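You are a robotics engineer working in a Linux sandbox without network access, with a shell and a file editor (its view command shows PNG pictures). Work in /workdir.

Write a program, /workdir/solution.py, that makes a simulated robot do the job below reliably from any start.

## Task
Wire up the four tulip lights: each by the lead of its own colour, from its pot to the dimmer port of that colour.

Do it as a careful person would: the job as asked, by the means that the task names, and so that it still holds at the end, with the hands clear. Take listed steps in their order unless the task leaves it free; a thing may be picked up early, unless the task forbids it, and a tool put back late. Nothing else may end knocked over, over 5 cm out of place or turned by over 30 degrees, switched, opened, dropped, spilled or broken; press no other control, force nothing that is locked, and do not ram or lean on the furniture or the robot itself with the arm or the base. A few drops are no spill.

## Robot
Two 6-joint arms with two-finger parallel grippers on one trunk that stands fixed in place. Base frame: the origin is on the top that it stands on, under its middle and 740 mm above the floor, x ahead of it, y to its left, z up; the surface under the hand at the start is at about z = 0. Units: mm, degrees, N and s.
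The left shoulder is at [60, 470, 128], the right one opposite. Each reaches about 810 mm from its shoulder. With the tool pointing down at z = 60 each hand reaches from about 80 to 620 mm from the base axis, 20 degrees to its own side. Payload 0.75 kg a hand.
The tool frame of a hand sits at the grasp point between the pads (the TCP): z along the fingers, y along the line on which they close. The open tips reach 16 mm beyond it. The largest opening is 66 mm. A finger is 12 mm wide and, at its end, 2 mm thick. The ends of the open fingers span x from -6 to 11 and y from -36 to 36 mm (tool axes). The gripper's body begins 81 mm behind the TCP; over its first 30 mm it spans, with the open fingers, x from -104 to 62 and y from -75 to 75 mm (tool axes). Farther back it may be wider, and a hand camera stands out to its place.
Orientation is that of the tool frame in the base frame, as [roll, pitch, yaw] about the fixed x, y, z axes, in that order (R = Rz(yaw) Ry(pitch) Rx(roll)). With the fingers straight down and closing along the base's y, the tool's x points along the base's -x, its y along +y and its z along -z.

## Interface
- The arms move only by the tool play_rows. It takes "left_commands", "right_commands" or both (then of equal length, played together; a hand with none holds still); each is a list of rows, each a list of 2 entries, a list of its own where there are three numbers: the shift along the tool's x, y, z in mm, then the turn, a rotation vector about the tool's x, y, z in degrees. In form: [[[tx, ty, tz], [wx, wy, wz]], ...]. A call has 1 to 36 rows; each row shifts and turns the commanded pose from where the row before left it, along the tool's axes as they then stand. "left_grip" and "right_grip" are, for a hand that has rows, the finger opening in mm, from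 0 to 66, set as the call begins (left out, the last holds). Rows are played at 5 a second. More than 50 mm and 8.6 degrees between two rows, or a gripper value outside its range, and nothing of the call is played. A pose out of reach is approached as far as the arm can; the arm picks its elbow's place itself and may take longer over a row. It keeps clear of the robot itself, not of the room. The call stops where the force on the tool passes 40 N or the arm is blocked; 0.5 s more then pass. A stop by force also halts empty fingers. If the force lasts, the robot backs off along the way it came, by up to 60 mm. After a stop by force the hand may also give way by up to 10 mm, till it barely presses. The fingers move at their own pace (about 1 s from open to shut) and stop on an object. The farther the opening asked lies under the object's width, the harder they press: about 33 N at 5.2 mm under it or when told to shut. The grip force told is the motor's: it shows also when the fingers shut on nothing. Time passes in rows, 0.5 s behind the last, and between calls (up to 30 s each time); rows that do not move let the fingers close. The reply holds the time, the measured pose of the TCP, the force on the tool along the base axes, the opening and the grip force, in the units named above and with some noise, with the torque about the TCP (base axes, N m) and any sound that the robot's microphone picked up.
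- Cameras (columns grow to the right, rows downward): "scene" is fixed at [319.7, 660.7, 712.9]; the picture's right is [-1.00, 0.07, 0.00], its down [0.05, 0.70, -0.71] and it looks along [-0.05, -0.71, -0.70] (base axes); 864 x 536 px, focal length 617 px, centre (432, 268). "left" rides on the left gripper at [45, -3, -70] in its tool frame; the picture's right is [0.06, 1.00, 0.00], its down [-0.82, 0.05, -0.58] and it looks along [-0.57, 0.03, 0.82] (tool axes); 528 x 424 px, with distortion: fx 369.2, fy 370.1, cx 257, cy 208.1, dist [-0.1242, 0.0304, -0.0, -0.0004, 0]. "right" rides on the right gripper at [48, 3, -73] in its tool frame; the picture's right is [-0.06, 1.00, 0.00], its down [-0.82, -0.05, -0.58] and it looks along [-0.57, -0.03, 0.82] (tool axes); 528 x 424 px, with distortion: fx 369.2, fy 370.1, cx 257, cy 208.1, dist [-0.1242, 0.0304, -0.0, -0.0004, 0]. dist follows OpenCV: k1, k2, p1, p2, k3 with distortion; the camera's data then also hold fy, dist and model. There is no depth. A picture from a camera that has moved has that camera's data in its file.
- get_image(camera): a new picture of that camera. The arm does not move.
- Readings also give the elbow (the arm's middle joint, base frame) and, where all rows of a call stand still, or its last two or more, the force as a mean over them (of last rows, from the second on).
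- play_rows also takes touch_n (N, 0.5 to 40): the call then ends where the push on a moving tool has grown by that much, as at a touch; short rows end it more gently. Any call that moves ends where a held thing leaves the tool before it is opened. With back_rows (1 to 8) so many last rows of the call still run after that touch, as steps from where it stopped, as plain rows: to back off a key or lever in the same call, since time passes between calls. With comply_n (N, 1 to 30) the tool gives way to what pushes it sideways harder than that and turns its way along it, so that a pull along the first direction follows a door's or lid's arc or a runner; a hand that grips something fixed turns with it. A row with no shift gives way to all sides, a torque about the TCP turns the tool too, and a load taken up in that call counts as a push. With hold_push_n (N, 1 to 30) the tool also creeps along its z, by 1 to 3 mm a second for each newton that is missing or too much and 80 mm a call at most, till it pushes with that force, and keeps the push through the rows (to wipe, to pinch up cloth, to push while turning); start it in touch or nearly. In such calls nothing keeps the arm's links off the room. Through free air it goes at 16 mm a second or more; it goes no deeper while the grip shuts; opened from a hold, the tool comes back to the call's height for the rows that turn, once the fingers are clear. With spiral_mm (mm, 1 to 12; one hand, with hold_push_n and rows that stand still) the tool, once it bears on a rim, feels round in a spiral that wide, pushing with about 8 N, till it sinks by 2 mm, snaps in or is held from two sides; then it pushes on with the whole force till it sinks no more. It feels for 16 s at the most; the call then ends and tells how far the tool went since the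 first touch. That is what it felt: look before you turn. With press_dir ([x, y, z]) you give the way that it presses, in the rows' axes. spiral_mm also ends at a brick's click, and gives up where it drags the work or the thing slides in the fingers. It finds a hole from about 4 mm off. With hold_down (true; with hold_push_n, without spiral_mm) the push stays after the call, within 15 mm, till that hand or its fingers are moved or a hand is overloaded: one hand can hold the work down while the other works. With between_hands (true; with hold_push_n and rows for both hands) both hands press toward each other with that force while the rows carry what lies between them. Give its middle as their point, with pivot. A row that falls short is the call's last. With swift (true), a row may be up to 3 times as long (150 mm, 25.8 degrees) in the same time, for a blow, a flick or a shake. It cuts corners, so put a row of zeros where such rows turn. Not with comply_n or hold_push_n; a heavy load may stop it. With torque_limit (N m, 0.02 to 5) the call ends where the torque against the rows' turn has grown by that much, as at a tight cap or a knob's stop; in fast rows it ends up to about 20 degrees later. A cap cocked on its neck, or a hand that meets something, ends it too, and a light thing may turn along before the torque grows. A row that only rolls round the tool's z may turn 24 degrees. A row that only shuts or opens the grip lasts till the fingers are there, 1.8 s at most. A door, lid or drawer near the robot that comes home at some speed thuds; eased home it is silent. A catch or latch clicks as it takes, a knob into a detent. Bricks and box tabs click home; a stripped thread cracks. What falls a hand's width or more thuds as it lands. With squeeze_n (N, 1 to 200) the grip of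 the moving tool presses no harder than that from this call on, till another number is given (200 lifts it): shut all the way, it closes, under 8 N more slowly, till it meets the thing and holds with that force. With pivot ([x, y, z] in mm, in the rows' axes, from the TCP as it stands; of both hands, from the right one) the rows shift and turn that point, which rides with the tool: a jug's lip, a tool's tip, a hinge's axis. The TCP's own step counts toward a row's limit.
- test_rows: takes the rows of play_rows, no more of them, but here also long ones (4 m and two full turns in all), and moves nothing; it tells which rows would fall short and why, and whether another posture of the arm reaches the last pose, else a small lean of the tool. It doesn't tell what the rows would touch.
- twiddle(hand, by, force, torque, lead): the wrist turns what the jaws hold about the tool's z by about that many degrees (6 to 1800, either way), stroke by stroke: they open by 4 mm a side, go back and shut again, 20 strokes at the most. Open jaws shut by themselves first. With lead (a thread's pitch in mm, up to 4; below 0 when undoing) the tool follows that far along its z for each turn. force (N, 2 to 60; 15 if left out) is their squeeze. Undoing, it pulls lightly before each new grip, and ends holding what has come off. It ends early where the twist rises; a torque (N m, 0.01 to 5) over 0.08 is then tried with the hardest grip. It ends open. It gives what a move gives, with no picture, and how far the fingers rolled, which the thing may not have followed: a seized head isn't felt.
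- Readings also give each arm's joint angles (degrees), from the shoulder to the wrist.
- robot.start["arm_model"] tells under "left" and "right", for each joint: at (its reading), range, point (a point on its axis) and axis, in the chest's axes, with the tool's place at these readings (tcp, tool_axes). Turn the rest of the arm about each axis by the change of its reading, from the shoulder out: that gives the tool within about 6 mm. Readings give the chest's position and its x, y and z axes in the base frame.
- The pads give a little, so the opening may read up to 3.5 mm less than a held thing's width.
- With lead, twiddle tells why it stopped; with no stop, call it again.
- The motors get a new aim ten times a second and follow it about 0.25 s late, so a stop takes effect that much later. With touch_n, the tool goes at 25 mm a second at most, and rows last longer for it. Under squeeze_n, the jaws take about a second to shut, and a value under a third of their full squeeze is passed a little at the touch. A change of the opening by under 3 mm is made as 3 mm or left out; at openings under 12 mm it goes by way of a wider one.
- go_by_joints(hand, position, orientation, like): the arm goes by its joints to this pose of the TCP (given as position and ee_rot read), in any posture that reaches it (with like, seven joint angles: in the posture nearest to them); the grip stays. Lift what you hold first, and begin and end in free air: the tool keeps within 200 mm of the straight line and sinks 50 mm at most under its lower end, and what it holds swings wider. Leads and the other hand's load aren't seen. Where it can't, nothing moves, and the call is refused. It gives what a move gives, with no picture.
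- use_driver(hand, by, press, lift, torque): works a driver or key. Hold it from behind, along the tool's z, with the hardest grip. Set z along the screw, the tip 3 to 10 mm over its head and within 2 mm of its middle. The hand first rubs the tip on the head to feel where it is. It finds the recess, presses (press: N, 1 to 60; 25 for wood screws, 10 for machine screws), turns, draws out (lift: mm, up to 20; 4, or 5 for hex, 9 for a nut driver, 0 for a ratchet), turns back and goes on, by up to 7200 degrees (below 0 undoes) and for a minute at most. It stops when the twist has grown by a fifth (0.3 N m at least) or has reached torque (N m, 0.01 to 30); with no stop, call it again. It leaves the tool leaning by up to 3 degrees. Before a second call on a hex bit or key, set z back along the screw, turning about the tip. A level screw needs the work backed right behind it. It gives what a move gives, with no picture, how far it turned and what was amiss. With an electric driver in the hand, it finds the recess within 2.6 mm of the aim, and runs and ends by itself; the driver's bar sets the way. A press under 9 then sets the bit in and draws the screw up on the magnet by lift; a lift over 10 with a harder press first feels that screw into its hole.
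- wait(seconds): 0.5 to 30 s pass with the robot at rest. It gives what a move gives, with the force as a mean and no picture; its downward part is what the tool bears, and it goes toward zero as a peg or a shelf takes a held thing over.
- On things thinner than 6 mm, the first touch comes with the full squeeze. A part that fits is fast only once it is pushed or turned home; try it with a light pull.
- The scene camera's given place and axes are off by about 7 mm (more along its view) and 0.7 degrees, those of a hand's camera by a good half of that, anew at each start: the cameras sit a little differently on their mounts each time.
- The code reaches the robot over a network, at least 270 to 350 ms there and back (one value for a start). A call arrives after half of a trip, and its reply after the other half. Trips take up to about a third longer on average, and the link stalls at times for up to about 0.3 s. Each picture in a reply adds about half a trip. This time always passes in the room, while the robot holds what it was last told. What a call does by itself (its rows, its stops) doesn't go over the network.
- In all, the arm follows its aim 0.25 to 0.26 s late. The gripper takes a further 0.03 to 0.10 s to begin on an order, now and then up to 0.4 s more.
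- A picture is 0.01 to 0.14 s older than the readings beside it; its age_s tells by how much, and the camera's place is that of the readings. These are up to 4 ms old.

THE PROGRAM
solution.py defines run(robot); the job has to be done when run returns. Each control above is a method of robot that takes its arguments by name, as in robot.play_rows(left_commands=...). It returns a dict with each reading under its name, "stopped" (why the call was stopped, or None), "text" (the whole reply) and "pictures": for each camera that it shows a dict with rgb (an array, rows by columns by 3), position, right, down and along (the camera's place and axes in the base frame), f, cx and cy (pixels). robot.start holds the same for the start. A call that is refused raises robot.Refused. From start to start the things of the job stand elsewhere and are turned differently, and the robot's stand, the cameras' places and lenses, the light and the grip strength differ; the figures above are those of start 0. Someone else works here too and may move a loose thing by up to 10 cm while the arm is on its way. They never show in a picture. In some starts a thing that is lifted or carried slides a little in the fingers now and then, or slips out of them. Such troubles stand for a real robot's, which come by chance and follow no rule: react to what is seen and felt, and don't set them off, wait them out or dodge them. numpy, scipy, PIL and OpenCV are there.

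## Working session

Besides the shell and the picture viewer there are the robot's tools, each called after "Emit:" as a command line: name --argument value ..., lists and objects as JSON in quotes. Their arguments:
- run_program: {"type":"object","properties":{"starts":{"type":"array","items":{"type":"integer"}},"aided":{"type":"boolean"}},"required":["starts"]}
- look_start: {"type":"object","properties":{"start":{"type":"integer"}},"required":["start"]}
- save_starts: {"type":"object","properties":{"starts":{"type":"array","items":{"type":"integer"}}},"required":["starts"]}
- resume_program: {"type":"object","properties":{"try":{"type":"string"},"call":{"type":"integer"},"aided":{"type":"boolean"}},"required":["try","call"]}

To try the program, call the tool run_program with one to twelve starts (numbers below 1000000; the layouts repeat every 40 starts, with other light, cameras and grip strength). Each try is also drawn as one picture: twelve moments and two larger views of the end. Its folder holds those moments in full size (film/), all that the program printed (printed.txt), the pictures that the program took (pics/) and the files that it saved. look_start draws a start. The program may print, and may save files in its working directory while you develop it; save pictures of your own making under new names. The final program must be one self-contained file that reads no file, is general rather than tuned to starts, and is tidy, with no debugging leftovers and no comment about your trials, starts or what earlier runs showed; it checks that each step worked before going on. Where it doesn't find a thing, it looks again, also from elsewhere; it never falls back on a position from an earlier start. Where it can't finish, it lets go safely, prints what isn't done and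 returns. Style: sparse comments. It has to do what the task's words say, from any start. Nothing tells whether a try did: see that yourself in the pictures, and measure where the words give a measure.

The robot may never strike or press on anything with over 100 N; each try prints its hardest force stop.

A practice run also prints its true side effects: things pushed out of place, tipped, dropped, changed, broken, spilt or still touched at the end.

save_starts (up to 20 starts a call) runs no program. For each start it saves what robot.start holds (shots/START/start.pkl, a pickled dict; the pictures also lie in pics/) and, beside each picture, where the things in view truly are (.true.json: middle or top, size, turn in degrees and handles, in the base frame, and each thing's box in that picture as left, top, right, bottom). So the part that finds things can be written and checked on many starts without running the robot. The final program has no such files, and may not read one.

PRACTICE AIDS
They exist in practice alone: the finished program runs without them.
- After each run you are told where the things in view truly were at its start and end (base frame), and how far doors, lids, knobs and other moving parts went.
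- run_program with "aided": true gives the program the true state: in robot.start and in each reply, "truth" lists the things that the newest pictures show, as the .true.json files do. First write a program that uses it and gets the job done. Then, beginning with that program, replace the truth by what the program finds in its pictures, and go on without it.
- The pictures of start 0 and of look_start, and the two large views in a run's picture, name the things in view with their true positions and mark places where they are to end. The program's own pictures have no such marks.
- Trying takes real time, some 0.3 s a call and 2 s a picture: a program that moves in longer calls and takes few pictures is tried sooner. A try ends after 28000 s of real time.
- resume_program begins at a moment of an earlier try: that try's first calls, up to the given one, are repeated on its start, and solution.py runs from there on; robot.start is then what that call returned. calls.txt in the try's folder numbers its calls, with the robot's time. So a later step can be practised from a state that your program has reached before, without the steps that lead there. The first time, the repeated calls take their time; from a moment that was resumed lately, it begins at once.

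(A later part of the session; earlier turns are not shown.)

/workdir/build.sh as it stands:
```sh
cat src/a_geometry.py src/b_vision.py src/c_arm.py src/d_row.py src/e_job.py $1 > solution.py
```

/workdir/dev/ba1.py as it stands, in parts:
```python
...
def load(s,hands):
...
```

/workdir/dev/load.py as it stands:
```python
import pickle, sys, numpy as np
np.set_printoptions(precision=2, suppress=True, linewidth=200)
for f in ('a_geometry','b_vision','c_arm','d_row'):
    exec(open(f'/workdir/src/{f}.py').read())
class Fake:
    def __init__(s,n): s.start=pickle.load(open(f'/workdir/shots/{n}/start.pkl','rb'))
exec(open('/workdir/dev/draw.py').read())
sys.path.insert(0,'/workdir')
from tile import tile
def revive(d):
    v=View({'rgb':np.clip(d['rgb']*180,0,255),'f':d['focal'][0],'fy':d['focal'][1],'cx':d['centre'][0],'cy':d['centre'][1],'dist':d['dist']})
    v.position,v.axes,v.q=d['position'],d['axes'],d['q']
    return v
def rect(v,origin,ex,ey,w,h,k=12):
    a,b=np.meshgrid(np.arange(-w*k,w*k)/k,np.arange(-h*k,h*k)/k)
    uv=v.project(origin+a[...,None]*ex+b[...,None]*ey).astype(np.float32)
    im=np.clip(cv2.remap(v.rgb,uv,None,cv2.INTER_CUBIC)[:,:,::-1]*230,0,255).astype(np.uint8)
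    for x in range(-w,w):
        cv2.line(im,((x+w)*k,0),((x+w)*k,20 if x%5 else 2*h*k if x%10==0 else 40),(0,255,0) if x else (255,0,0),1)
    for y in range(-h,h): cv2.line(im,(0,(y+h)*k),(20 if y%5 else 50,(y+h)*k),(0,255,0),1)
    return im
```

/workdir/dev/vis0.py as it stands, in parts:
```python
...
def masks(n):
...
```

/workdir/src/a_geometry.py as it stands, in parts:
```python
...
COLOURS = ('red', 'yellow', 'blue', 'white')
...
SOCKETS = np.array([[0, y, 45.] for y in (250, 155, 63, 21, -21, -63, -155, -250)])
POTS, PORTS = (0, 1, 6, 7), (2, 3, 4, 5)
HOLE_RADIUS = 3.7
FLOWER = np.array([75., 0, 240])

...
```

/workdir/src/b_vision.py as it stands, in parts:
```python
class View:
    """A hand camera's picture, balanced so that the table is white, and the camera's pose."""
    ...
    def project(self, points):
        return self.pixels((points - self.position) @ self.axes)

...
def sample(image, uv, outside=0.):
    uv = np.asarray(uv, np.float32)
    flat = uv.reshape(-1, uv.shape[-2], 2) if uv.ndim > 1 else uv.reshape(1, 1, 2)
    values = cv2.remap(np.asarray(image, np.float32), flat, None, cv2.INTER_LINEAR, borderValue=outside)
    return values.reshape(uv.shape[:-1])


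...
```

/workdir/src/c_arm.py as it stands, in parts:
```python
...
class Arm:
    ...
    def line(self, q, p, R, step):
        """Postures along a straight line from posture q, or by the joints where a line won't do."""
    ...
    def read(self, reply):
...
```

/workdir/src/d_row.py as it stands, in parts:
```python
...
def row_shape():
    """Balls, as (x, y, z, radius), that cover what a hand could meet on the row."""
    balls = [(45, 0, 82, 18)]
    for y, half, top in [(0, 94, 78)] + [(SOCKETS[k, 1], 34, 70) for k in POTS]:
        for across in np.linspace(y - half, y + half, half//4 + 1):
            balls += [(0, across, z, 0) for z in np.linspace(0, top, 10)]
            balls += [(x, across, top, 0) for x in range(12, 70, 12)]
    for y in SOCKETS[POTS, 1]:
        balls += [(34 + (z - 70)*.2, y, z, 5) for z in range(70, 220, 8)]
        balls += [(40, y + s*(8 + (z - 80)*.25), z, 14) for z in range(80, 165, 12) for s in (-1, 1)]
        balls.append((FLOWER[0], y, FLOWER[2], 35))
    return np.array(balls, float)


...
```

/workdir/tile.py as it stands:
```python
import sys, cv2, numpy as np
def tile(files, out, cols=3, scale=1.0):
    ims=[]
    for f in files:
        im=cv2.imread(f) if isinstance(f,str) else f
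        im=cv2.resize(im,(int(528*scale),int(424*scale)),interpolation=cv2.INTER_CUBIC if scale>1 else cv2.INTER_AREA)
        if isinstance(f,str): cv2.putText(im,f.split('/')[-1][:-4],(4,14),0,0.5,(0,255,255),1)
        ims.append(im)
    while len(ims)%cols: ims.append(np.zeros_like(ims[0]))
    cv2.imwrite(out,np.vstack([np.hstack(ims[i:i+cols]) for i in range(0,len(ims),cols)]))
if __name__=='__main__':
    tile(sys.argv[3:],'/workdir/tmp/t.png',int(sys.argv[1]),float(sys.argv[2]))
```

Emit:
run_program --starts '[1]' --aided true

```text
start 1: the program crashed; ended at 118 s after 55 calls; force stops 0; side effects: none; picture: runs/012_start1/film.png
truly, at the start (base frame, mm): red lead middle [196.0, 272.0, 3.0]; red plug middle [308.0, 297.0, 7.0], turned -95.0 degrees; red plug middle [301.0, 225.0, 7.0], turned -95.0 degrees; white lead middle [249.0, 95.0, 3.0]; white plug middle [362.0, 115.0, 7.0], turned -98.0 degrees; white plug middle [351.0, 44.0, 7.0], turned -98.0 degrees; yellow lead middle [227.0, -104.0, 3.0]; yellow plug middle [320.0, -38.0, 7.0], turned -73.0 degrees; yellow plug middle [341.0, -107.0, 7.0], turned -73.0 degrees; blue lead middle [205.0, -231.0, 3.0]; blue plug middle [309.0, -184.0, 7.0], turned -84.0 degrees; blue plug middle [317.0, -255.0, 7.0], turned -84.0 degrees
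truly, at the end (base frame, mm): red lead middle [196.0, 272.0, 3.0]; red plug middle [308.0, 297.0, 7.0], turned -95.0 degrees; red plug middle [301.0, 225.0, 7.0], turned -95.0 degrees; white lead middle [249.0, 95.0, 3.0]; white plug middle [362.0, 115.0, 7.0], turned -98.0 degrees; white plug middle [351.0, 44.0, 7.0], turned -98.0 degrees; yellow lead middle [227.0, -104.0, 3.0]; yellow plug middle [320.0, -38.0, 7.0], turned -73.0 degrees; yellow plug middle [341.0, -107.0, 7.0], turned -73.0 degrees; blue lead middle [205.0, -231.0, 3.0]; blue plug middle [309.0, -184.0, 7.0], turned -84.0 degrees; blue plug middle [317.0, -255.0, 7.0], turned -84.0 degrees
[25 45s v8]   holes 4:[ 2.  -0.8] 5:[ 1.6 -0.9]
[27 48s v9]   holes 3:[1.3 1.7] 4:[0.9 1.5] 5:[0.8 1.6] 7:[0.4 1.4] 6:[0.6 1.6]
[29 51s v10]   holes 6:[-0.2  0.4] 7:[0.1 0.7]
[31 54s v11]   holes 5:[-0.1  0.5] 7:[0.9 0.2] 6:[0.4 0.5]
[31 54s v11]   plugs b[ -89. -214.]5 0.96 | y[ -58. -137.]16 0.91 | y[-78. -68.]16 0.91 | w[-47.  14.]-8 0.87
[31 54s v11]   plugs y[ -58. -137.]16 0.93 | y[-78. -68.]17 0.90 | w[-47.  14.]-8 0.90
[31 54s v11]   plugs y[ -58. -137.]15 0.95 | w[-48.  13.]-8 0.99
[31 54s v11]   plugs 
[31 54s v11]   plugs b[ -89. -214.]7 0.93 | b[ -82. -285.]6 0.93
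[31 54s v11]   plugs 
[31 54s v11] bearings right [  0.45   0.22  -0.32  -1.45  -0.09   0.65   0.39   0.01   0.47  -0.13  -0.07  -0.04 401.1   28.33   0.32] [ 4.06 -0.38 16.22] [ -0.66 -15.02  97.92]
[34 63s v12]   holes 3:[ 0.  -0.1] 2:[ 0.1 -0.2] 4:[ 0.2 -0.1] 0:[ 0.1 -0.1] 1:[ 0.  -0.1]
[37 70s v13]   holes 3:[0.1 0.1] 4:[-0.1 -0.2] 5:[-0. -0.] 7:[-0.1  0. ] 6:[-0.1  0. ]
[40 78s v14]   holes 3:[ 0.  -0.6] 2:[ 0.1 -0.4] 4:[-0.  -0.5] 5:[-0.1 -0.6] 0:[ 0.2 -0.3] 1:[ 0.3 -0.3]
[43 86s v15]   holes 3:[-0.  -0.3] 2:[-0.2 -0.4] 4:[ 0.  -0.3] 5:[-0.  -0.4] 7:[ 0.1 -0.3] 6:[-0.1 -0.4] 1:[ 0.2 -0.3]
[46 94s v16]   holes 3:[0.1 0.4] 4:[0.1 0.4] 5:[0.1 0.3] 0:[0.1 0.5] 1:[0.1 0.5]
[49 101s v17]   holes 3:[0.1 0.3] 5:[0.2 0.2] 7:[0.1 0.1] 6:[0.2 0.2]
[52 109s v18]   holes 3:[0.  0.1] 2:[-0.   0.3] 4:[-0.   0.3] 5:[-0.   0.3] 0:[-0.2  0.4] 1:[-0.1  0.3] 6:[-0.1  0.2]
[55 118s v19]   holes 3:[ 0.1 -0. ] 2:[-0.  -0.1] 4:[ 0.1 -0. ] 5:[ 0.1 -0.1] 7:[-0.1 -0.2] 6:[ 0.1 -0.2] 1:[0.1 0. ]
[55 118s v19] prepare STOPPED the colours of the flowers and the ports are not clear
[55 118s v19] END home [] real 92s cpu 6s
Traceback (most recent call last):
  File "solution.py", line 1133, in run
    try: _run(D.spy)
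         ~~~~^^^^^^^
  File "solution.py", line 1042, in run
    Wiring(robot).work()
    ~~~~~~~~~~~~~~~~~~^^
  File "solution.py", line 1026, in work
    self.prepare()
    ~~~~~~~~~~~~^^
  File "solution.py", line 1072, in new
    try: r = old(self, *a, **k)
             ~~~^^^^^^^^^^^^^^^
  File "solution.py", line 839, in prepare
    raise Stopped('the colours of the flowers and the ports are not clear')
<run_path>.Stopped: the colours of the flowers and the ports are not clear
```

```bash
cd /workdir; head -40 runs/012_start1/printed.txt; python3 tile.py 3 1 runs/012_start1/v00[0-5]*.jpg runs/012_start1/v012*.jpg runs/012_start1/v013*.jpg runs/012_start1/v016*.jpg
```

```text
[9 17s v1]   holes 3:[0.5 0.9] 2:[0.3 1.3] 4:[0.9 1.1] 5:[1.2 1. ] 1:[-0.   1.4]
[11 20s v2]   holes 3:[-2.   1.5] 2:[-0.9  1.6] 4:[-3.4  1.4]
[13 24s v3]   holes 3:[ 0.1 -0.4] 2:[ 0.1 -0.4] 4:[ 0.2 -0.3] 0:[ 0.4 -0.4] 1:[ 0.2 -0.4]
[15 26s v4]   holes 1:[-0.2  1.3] 0:[-0.3  1.2]
[17 29s v5]   holes 0:[ 0.4 -0.7] 1:[ 0.5 -1. ]
[17 29s v5]   plugs b[ -89. -214.]6 0.98 | y[ -57. -137.]16 0.91 | y[-78. -68.]17 0.91 | w[-48.  14.]-8 0.90
[17 29s v5]   plugs r[-91. 267.]-5 0.72 | w[-47.  14.]-8 0.91 | w[-37.  84.]-8 0.90
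[17 29s v5]   plugs w[-48.  14.]-8 0.97 | w[-37.  84.]-8 0.92
[17 29s v5]   plugs w[-37.  84.]-8 0.90 | w[-47.  13.]-8 0.81
[17 29s v5]   plugs r[-98. 195.]-6 0.94 | r[-91. 267.]-5 0.94
[17 29s v5]   plugs 
[17 29s v5] bearings left [  0.62   0.05   0.18  -2.03  -0.62   1.25   1.78   4.63   0.26  -0.02   0.34   0.19 400.56  31.17  -1.61] [ 3.63 -0.01 16.73] [ -2.52 -19.82  98.42]
[23 42s v7]   holes 3:[ 0.2 -0.3] 2:[ 0.2 -0.4] 4:[ 0.  -0.2] 5:[-0.  -0.3] 6:[-0.  0.]
[25 45s v8]   holes 4:[ 2.  -0.8] 5:[ 1.6 -0.9]
[27 48s v9]   holes 3:[1.3 1.7] 4:[0.9 1.5] 5:[0.8 1.6] 7:[0.4 1.4] 6:[0.6 1.6]
[29 51s v10]   holes 6:[-0.2  0.4] 7:[0.1 0.7]
[31 54s v11]   holes 5:[-0.1  0.5] 7:[0.9 0.2] 6:[0.4 0.5]
[31 54s v11]   plugs b[ -89. -214.]5 0.96 | y[ -58. -137.]16 0.91 | y[-78. -68.]16 0.91 | w[-47.  14.]-8 0.87
[31 54s v11]   plugs y[ -58. -137.]16 0.93 | y[-78. -68.]17 0.90 | w[-47.  14.]-8 0.90
[31 54s v11]   plugs y[ -58. -137.]15 0.95 | w[-48.  13.]-8 0.99
[31 54s v11]   plugs 
[31 54s v11]   plugs b[ -89. -214.]7 0.93 | b[ -82. -285.]6 0.93
[31 54s v11]   plugs 
[31 54s v11] bearings right [  0.45   0.22  -0.32  -1.45  -0.09   0.65   0.39   0.01   0.47  -0.13  -0.07  -0.04 401.1   28.33   0.32] [ 4.06 -0.38 16.22] [ -0.66 -15.02  97.92]
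[34 63s v12]   holes 3:[ 0.  -0.1] 2:[ 0.1 -0.2] 4:[ 0.2 -0.1] 0:[ 0.1 -0.1] 1:[ 0.  -0.1]
[37 70s v13]   holes 3:[0.1 0.1] 4:[-0.1 -0.2] 5:[-0. -0.] 7:[-0.1  0. ] 6:[-0.1  0. ]
[40 78s v14]   holes 3:[ 0.  -0.6] 2:[ 0.1 -0.4] 4:[-0.  -0.5] 5:[-0.1 -0.6] 0:[ 0.2 -0.3] 1:[ 0.3 -0.3]
[43 86s v15]   holes 3:[-0.  -0.3] 2:[-0.2 -0.4] 4:[ 0.  -0.3] 5:[-0.  -0.4] 7:[ 0.1 -0.3] 6:[-0.1 -0.4] 1:[ 0.2 -0.3]
[46 94s v16]   holes 3:[0.1 0.4] 4:[0.1 0.4] 5:[0.1 0.3] 0:[0.1 0.5] 1:[0.1 0.5]
[49 101s v17]   holes 3:[0.1 0.3] 5:[0.2 0.2] 7:[0.1 0.1] 6:[0.2 0.2]
[52 109s v18]   holes 3:[0.  0.1] 2:[-0.   0.3] 4:[-0.   0.3] 5:[-0.   0.3] 0:[-0.2  0.4] 1:[-0.1  0.3] 6:[-0.1  0.2]
[55 118s v19]   holes 3:[ 0.1 -0. ] 2:[-0.  -0.1] 4:[ 0.1 -0. ] 5:[ 0.1 -0.1] 7:[-0.1 -0.2] 6:[ 0.1 -0.2] 1:[0.1 0. ]
[55 118s v19] prepare STOPPED the colours of the flowers and the ports are not clear
[55 118s v19] END home [] real 92s cpu 6s
Traceback (most recent call last):
  File "solution.py", line 1133, in run
```

View /workdir/tmp/t.png

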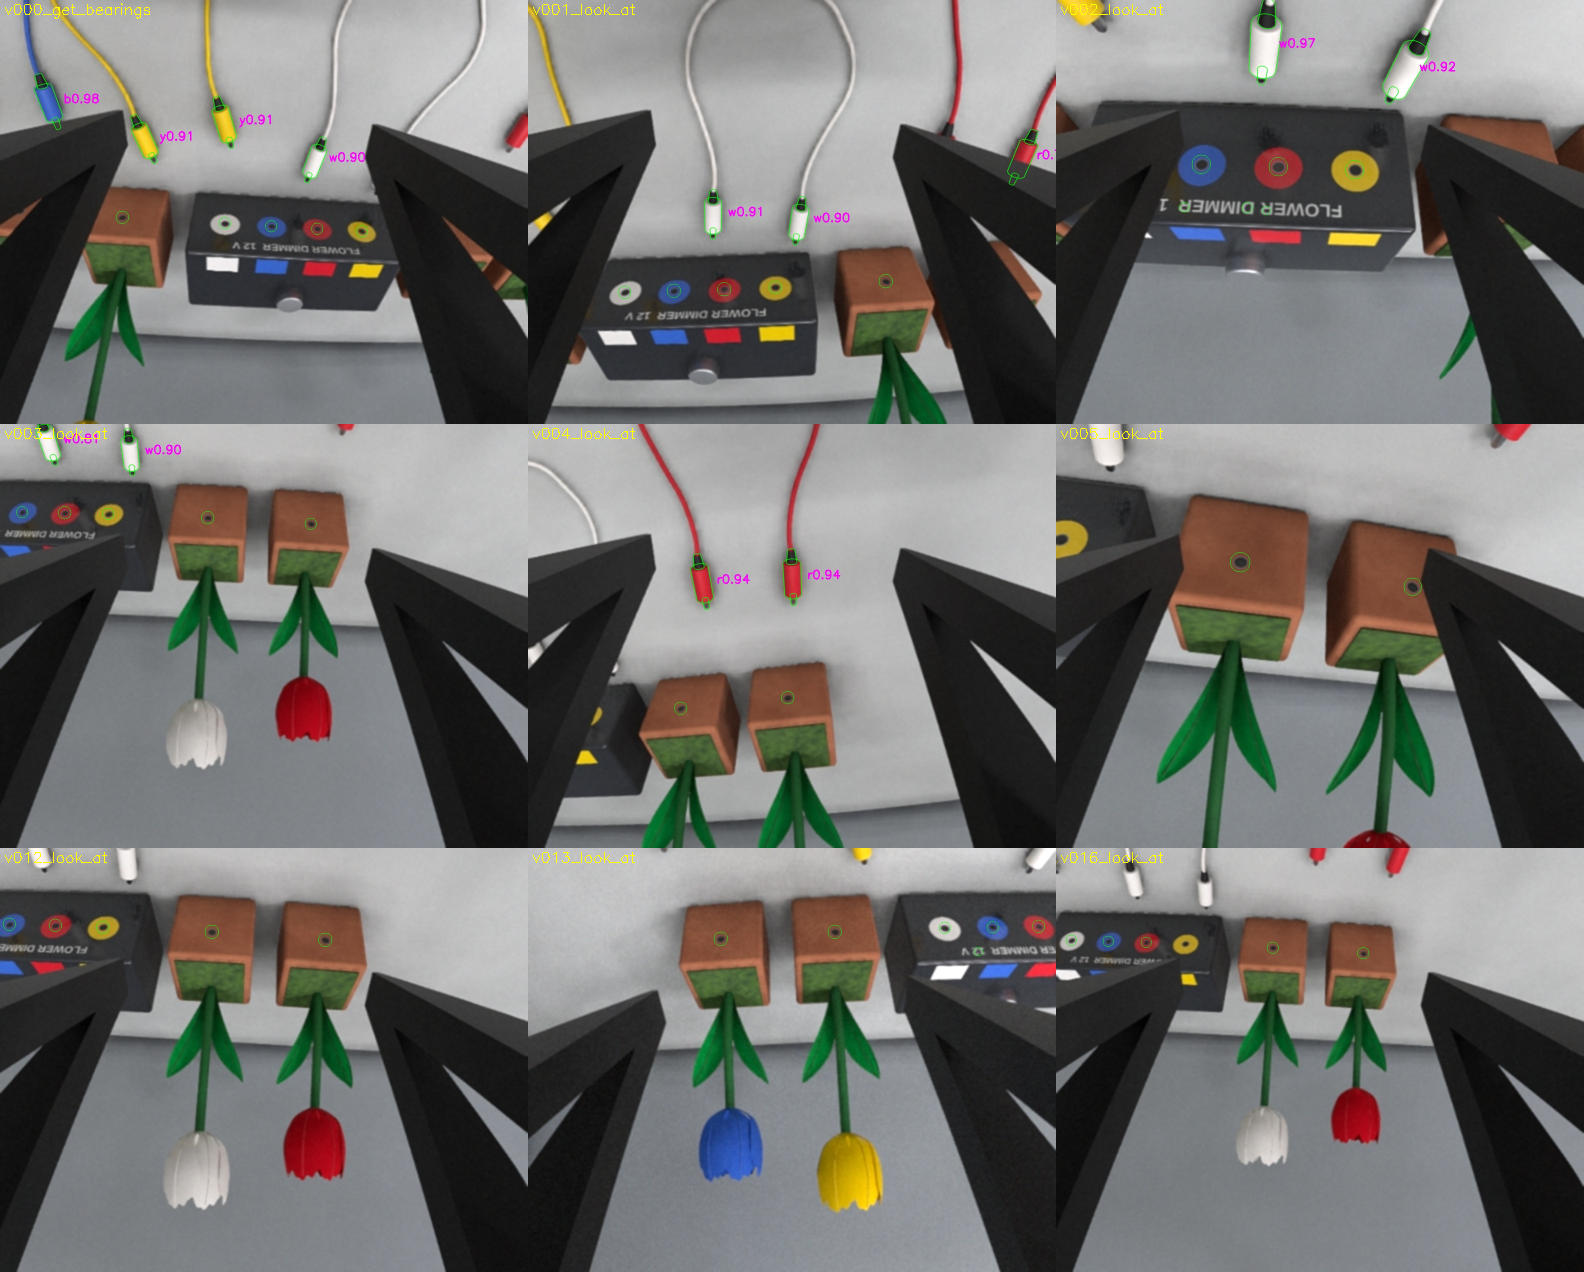

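```bash
cd /workdir; cat dev/draw.py; cat > tmp/a.py <<'E'
exec(open('/workdir/dev/load.py').read())
V,log,moves,fingers=pickle.load(open('runs/012_start1/views.pkl','rb'))
for i in (3,9,12,13,16,17):
    d=V[i]; v=View({'rgb':d['rgb'],'f':d['focal'][0],'fy':d['focal'][1],'cx':d['centre'][0],'cy':d['centre'][1],'dist':d['dist']}); v.position,v.axes=d['position'],d['axes']
    im=d['rgb'][:,:,::-1].copy()
    patch = np.array([[0, y, z] for y in range(-24, 25, 4) for z in range(-20, 21, 4)]) + FLOWER
    for k in POTS:
        uv=v.project(patch+SOCKETS[k]*Y)
        for u in uv: cv2.circle(im,tuple(np.int32(u)),1,(0,255,0))
        print(i,k,[round(float(sample(v.masks[c],uv).mean()),2) for c in COLOURS], sample(fingers[d['side']=='right'],uv,1.).mean())
    cv2.imwrite(f'tmp/f{i:02d}.png',im)
E
python3 tmp/a.py; python3 tile.py 3 1 tmp/f03.png tmp/f09.png tmp/f1[2367].png
```

```text
def draw(v,P=(),holes=(),k=2):
    im=np.clip(v.rgb[:,:,::-1]*190,0,255).astype(np.uint8)
    im=cv2.resize(im,None,fx=k,fy=k,interpolation=cv2.INTER_CUBIC)
    for p in P:
        for part in (BODY,BOOT,((SHOULDER,2.6),(PIN_END,2.))):
            poly=p.outline(v,part,8)[2]
            cv2.polylines(im,[np.int32((poly*k+(k-1)/2)*8)],True,(0,255,0),1,cv2.LINE_AA,3)
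        u=v.project(p.middle)*k
        cv2.putText(im,f'{p.colour[0]}{p.score:.2f}',(int(u[0])+15*k,int(u[1])),0,.4*k,(255,0,255),2)
    for c,u,r in holes: cv2.circle(im,tuple(np.int32(u*k)),int(r*k+5),(0,255,0),1)
    return im
3 0 [0.14, 0.0, 0.0, 0.83] 0.0
3 1 [0.0, 0.0, 0.0, 1.0] 0.0
3 6 [0.0, 0.0, 0.0, 0.0] 1.0
3 7 [0.0, 0.0, 0.0, 0.0] 1.0
9 0 [0.0, 0.0, 0.0, 0.0] 1.0
9 1 [0.0, 0.0, 0.0, 0.0] 1.0
9 6 [0.0, 0.71, 0.0, 0.25] 0.0
9 7 [0.0, 0.0, 0.17, 0.82] 0.0
12 0 [0.16, 0.0, 0.0, 0.81] 0.0
12 1 [0.0, 0.0, 0.0, 1.0] 0.0
12 6 [0.0, 0.0, 0.0, 0.0] 1.0
12 7 [0.0, 0.0, 0.0, 0.0] 1.0
13 0 [0.0, 0.0, 0.0, 0.0] 1.0
13 1 [0.0, 0.0, 0.0, 0.0] 1.0
13 6 [0.0, 0.74, 0.0, 0.24] 0.0
13 7 [0.0, 0.0, 0.17, 0.81] 0.0
16 0 [0.14, 0.0, 0.0, 0.83] 0.0
16 1 [0.0, 0.0, 0.0, 1.0] 0.0
16 6 [0.0, 0.0, 0.0, 0.0] 1.0
16 7 [0.0, 0.0, 0.0, 0.0] 1.0
17 0 [0.0, 0.0, 0.0, 0.0] 1.0
17 1 [0.0, 0.0, 0.0, 0.0] 1.0
17 6 [0.0, 0.71, 0.0, 0.26] 0.0
17 7 [0.0, 0.0, 0.16, 0.83] 0.0
```

View /workdir/tmp/t.png

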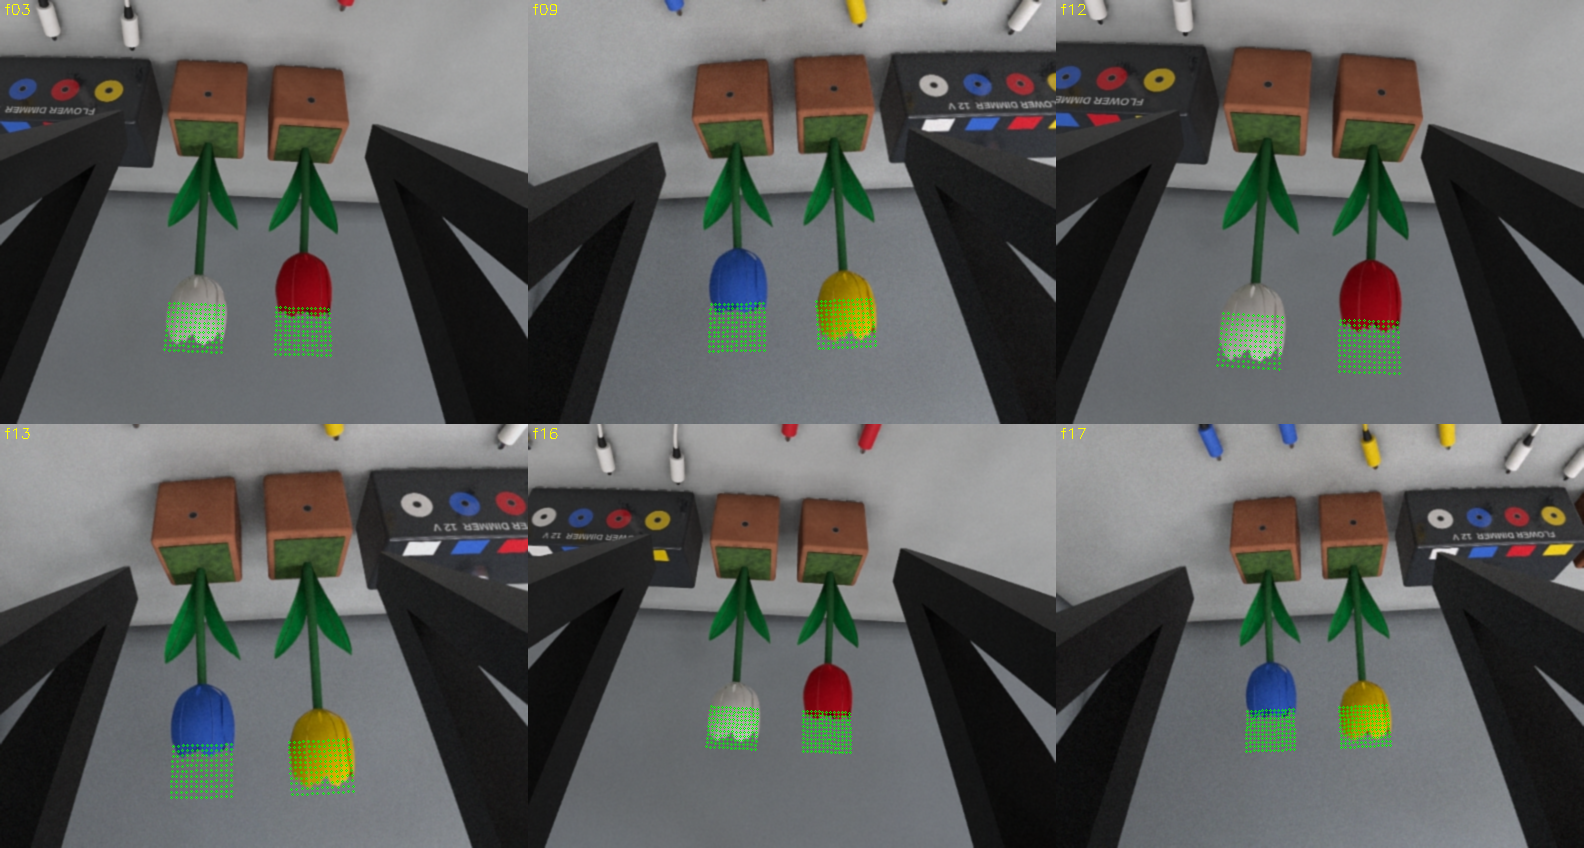

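```bash
cd /workdir; cat > tmp/a.py <<'E'
exec(open('/workdir/dev/load.py').read())
V,log,moves,fingers=pickle.load(open('runs/012_start1/views.pkl','rb'))
def mk(d):
    v=View({'rgb':d['rgb'],'f':d['focal'][0],'fy':d['focal'][1],'cx':d['centre'][0],'cy':d['centre'][1],'dist':d['dist']}); v.position,v.axes=d['position'],d['axes']; return v
s=Fake(1).start['pictures']['scene']
sv=View(s); sv.position=np.array(s['position'])-[401,30,0]; sv.axes=np.array([s['right'],s['down'],s['along']]).T
ims=[]
for y in (250,155,-155,-250):
    a,b=np.meshgrid(np.arange(-40,140,.5),np.arange(290,0,-.5))
    P=np.dstack([a,np.full(a.shape,y),b])
    im=cv2.remap(s['rgb'],sv.project(P).astype(np.float32),None,cv2.INTER_CUBIC)[:,:,::-1].copy()
    for x in range(-40,140,20): cv2.line(im,((x+40)*2,0),((x+40)*2,600),(0,255,0) if x else (255,0,0),1)
    for z in range(0,290,20): cv2.line(im,(0,(290-z)*2),(400,(290-z)*2),(0,255,0) if z%100 else (255,0,0),1)
    ims.append(im)
top=np.hstack(ims)
ims=[]
for i,y in ((12,250),(12,155),(13,-155),(13,-250)):
    v=mk(V[i]); print(v.position)
    a,b=np.meshgrid(np.arange(-90,90,.5),np.arange(290,0,-.5))
    P=np.dstack([34+0*a,a+y,b])
    im=cv2.remap(V[i]['rgb'],v.project(P).astype(np.float32),None,cv2.INTER_CUBIC)[:,:,::-1].copy()
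    for x in range(-80,90,20): cv2.line(im,((x+90)*2,0),((x+90)*2,600),(0,255,0) if x else (255,0,0),1)
    for z in range(0,290,20): cv2.line(im,(0,(290-z)*2),(400,(290-z)*2),(0,255,0) if z%100 else (255,0,0),1)
    ims.append(im)
cv2.imwrite('tmp/t.png',np.vstack([top,np.hstack(ims)]))
E
python3 tmp/a.py
```

```text
[-232.44  188.87  263.77]
[-232.44  188.87  263.77]
[-231.68 -189.99  261.06]
[-231.68 -189.99  261.06]
```

View /workdir/tmp/t.png

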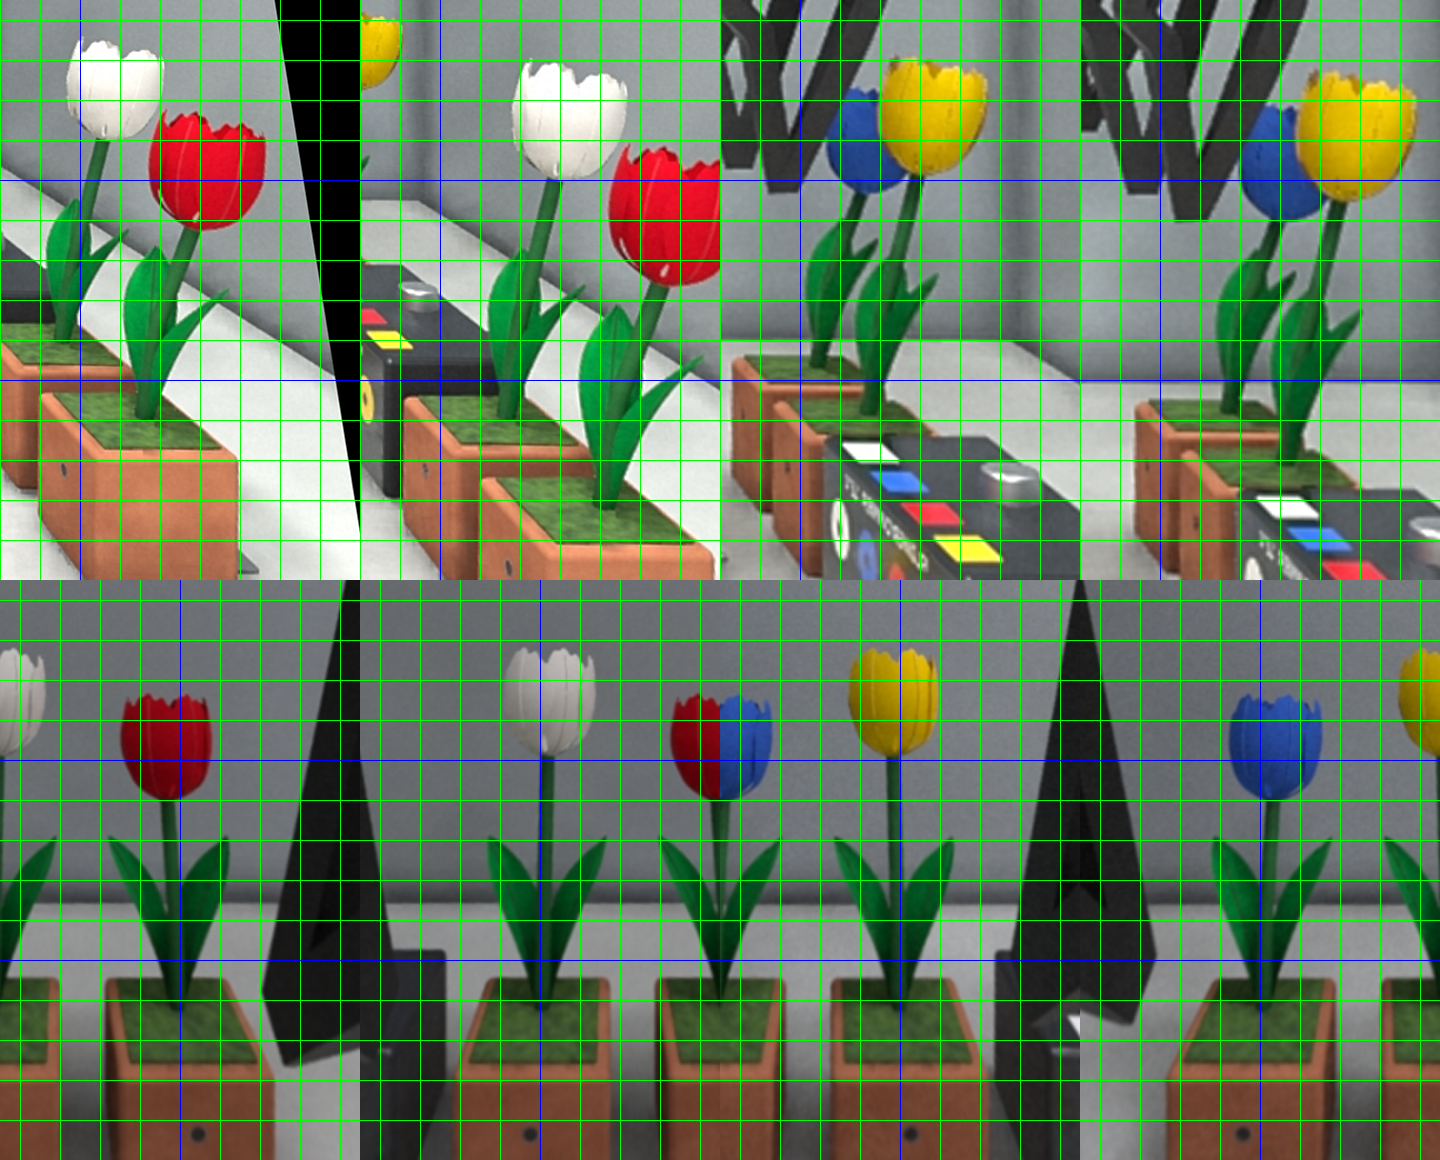

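```bash
cd /workdir; python3 - <<'E'
import re
def sub(f,a,b):
    s=open(f).read(); assert s.count(a)==1,(f,a,s.count(a)); open(f,'w').write(s.replace(a,b))
sub('src/a_geometry.py',"FLOWER = np.array([75., 0, 240])","FLOWER = np.array([70., 0, 217])")
sub('src/d_row.py',"""        balls += [(34 + (z - 70)*.2, y, z, 5) for z in range(70, 220, 8)]
        balls += [(40, y + s*(8 + (z - 80)*.25), z, 14) for z in range(80, 165, 12) for s in (-1, 1)]
        balls.append((FLOWER[0], y, FLOWER[2], 35))""","""        balls += [(22 + z*.2, y, z, 5) for z in range(70, 200, 8)]
        balls += [(14 + z*.3, y + s*(z - 80)*.4, z, 12) for z in range(90, 160, 10) for s in (-1, 1)]
        balls += [(FLOWER[0], y, FLOWER[2] + z, 32) for z in (-12, 18)]""")
sub('src/e_job.py',"for y in range(-24, 25, 4) for z in range(-20, 21, 4)]","for y in range(-16, 17, 4) for z in range(-20, 21, 4)]")
E
cat > dev/sub.py <<'E'
def sub(f,a,b):
    f='/workdir/src/'+f if '/' not in f else f
    s=open(f).read(); assert s.count(a)==1,(f,a,s.count(a)); open(f,'w').write(s.replace(a,b))
E
sh build.sh dev/hooks.py
```

```text
(no output)
```

Emit:
run_program --starts '[1]' --aided true

```text
start 1: the program ran to its end; ended at 422 s after 265 calls; force stops 1, the hardest at 40 N; side effects: none; picture: runs/013_start1/film.png
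truly, at the start (base frame, mm): red lead middle [196.0, 272.0, 3.0]; red plug middle [308.0, 297.0, 7.0], turned -95.0 degrees; red plug middle [301.0, 225.0, 7.0], turned -95.0 degrees; white lead middle [249.0, 95.0, 3.0]; white plug middle [362.0, 115.0, 7.0], turned -98.0 degrees; white plug middle [351.0, 44.0, 7.0], turned -98.0 degrees; yellow lead middle [227.0, -104.0, 3.0]; yellow plug middle [320.0, -38.0, 7.0], turned -73.0 degrees; yellow plug middle [341.0, -107.0, 7.0], turned -73.0 degrees; blue lead middle [205.0, -231.0, 3.0]; blue plug middle [309.0, -184.0, 7.0], turned -84.0 degrees; blue plug middle [317.0, -255.0, 7.0], turned -84.0 degrees
truly, at the end (base frame, mm): red lead middle [289.0, 166.0, 22.0]; red plug middle [386.0, 280.0, 45.0], turned -90.0 degrees; red plug middle [386.0, 51.0, 45.0], turned -90.0 degrees; white lead middle [288.0, 83.0, 18.0]; white plug middle [386.0, 185.0, 45.0], turned -90.0 degrees; white plug middle [382.0, -33.0, 45.0], turned -91.0 degrees; yellow lead middle [289.0, -18.0, 20.0]; yellow plug middle [386.0, 93.0, 45.0], turned -90.0 degrees; yellow plug middle [386.0, -125.0, 45.0], turned -90.0 degrees; blue lead middle [248.0, -232.0, 13.0]; blue plug middle [386.0, -220.0, 45.0], turned -90.0 degrees; blue plug middle [318.0, -257.0, 7.0], turned -80.0 degrees
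 21.08 41.13] [-25.39  20.87   2.33]
[232 367s v56] pushed True
[235 370s v57] check red [-13.1  21.   45.1] h0.3 r-0.3 s0.81 T[-1.58 -1.24  2.26] h0 r0 z[38.0, 52.0]
[235 370s v57] === connect blue [ -82.19 -285.09    6.89] h6.1 r-1.2 s0.94  -> 7
[236 375s v57] travel STOPPED no clear way
[236 375s v57] examine STOPPED no clear way
[236 375s v57] connect STOPPED no clear way
failed no clear way
[236 375s v57] === connect blue [ -89.46 -214.32    6.94] h6.0 r-0.1 s0.94  -> 7
[238 379s v58]   holes 4:[-0.6  1. ] 7:[-0.1 -0.3]
[238 379s v58]   plugs b[ -89. -214.]6 0.88
[238 379s v58] examined blue [ -88.96 -214.14    6.79] h5.9 r-0.1 s0.88 T[-2.81  0.58 -0.84] h6 r0 z[0.0, 14.0]
[238 379s v58] pick right (30, 6)
[240 384s v58]   approach 0.76
[243 387s v59]   held [ 4.48 -0.12 -7.61] 30.4 gap 12.6 | blue [ -89.53 -215.78    7.39] h5.9 r-0.5 s0.83 T[-1.24  0.21 -1.44] h6 r0 z[-1.0, 15.0]
[244 390s v59] lean (np.float64(0.0), np.int64(0))
[247 393s v60]   holes 7:[-0.2 -0.3]
[247 393s v60]   held [ 4.36 -0.12 -7.5 ] 30.1 gap 12.6 | blue [ -43.33 -250.65   44.47] h0.4 r0.4 s0.88 T[-1.42  0.1  -1.58] h0 r1 z[36.0, 52.0]
[249 398s v60]   approach 0.27
[250 399s v60]   push adv 0.0 F 0.0 lift 0.0 at [ -16.39 -249.95   41.3 ] [-8.64 -7.73  0.75]
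[251 400s v60]   push adv 1.1 F 0.0 lift 0.0 at [ -15.59 -250.16   41.29] [-8.41 -7.1   1.12]
[252 402s v60]   push adv 1.9 F 3.0 lift 0.0 at [ -14.06 -249.87   40.65] [-10.36  -7.32   0.57]
[253 403s v60]   push adv 3.4 F 3.0 lift 0.0 at [ -12.88 -249.67   40.53] [-12.23 -10.38  -1.09]
[254 405s v60]   push adv 4.6 F 3.0 lift 0.0 at [ -12.49 -249.67   40.63] [-11.97  -8.35  -0.15]
[255 406s v60]   push adv 5.0 F 6.0 lift 0.0 at [ -11.36 -249.88   40.54] [-14.01  -8.25   0.98]
[256 408s v60]   push adv 6.1 F 6.0 lift 0.0 at [ -10.86 -249.78   40.34] [-15.08  -7.95   3.3 ]
[257 408s v61]   held [ 4.47 -0.09 -7.72] 30.3 gap 12.6 | blue [ -18.19 -249.92   45.24] h0.3 r-0.4 s0.87 T[-1.56  0.37 -1.35] h0 r0 z[38.0, 53.0]
[258 410s v61]   push adv 6.6 F 9.0 lift -0.2 at [  -8.26 -249.79   40.43] [-17.64  -9.92  -0.45]
   >> 259 heard: snap
[259 411s v61]   push adv 9.2 F 9.0 lift -0.2 at [  -6.99 -249.74   40.42] [-17.39  -7.83  -0.09]
[260 413s v61]   push adv 10.5 F 9.0 lift -0.2 at [  -5.98 -249.91   40.62] [-18.96  -8.55   3.  ]
[261 414s v61] pushed True
[264 418s v62] check blue [ -13.21 -249.6    45.12] h-0.2 r-0.1 s0.92 T[-1.54  0.06 -1.24] h0 r0 z[38.0, 53.0]
[265 422s v62] END home [0, 1, 2, 3, 6, 7] real 491s cpu 12s
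```

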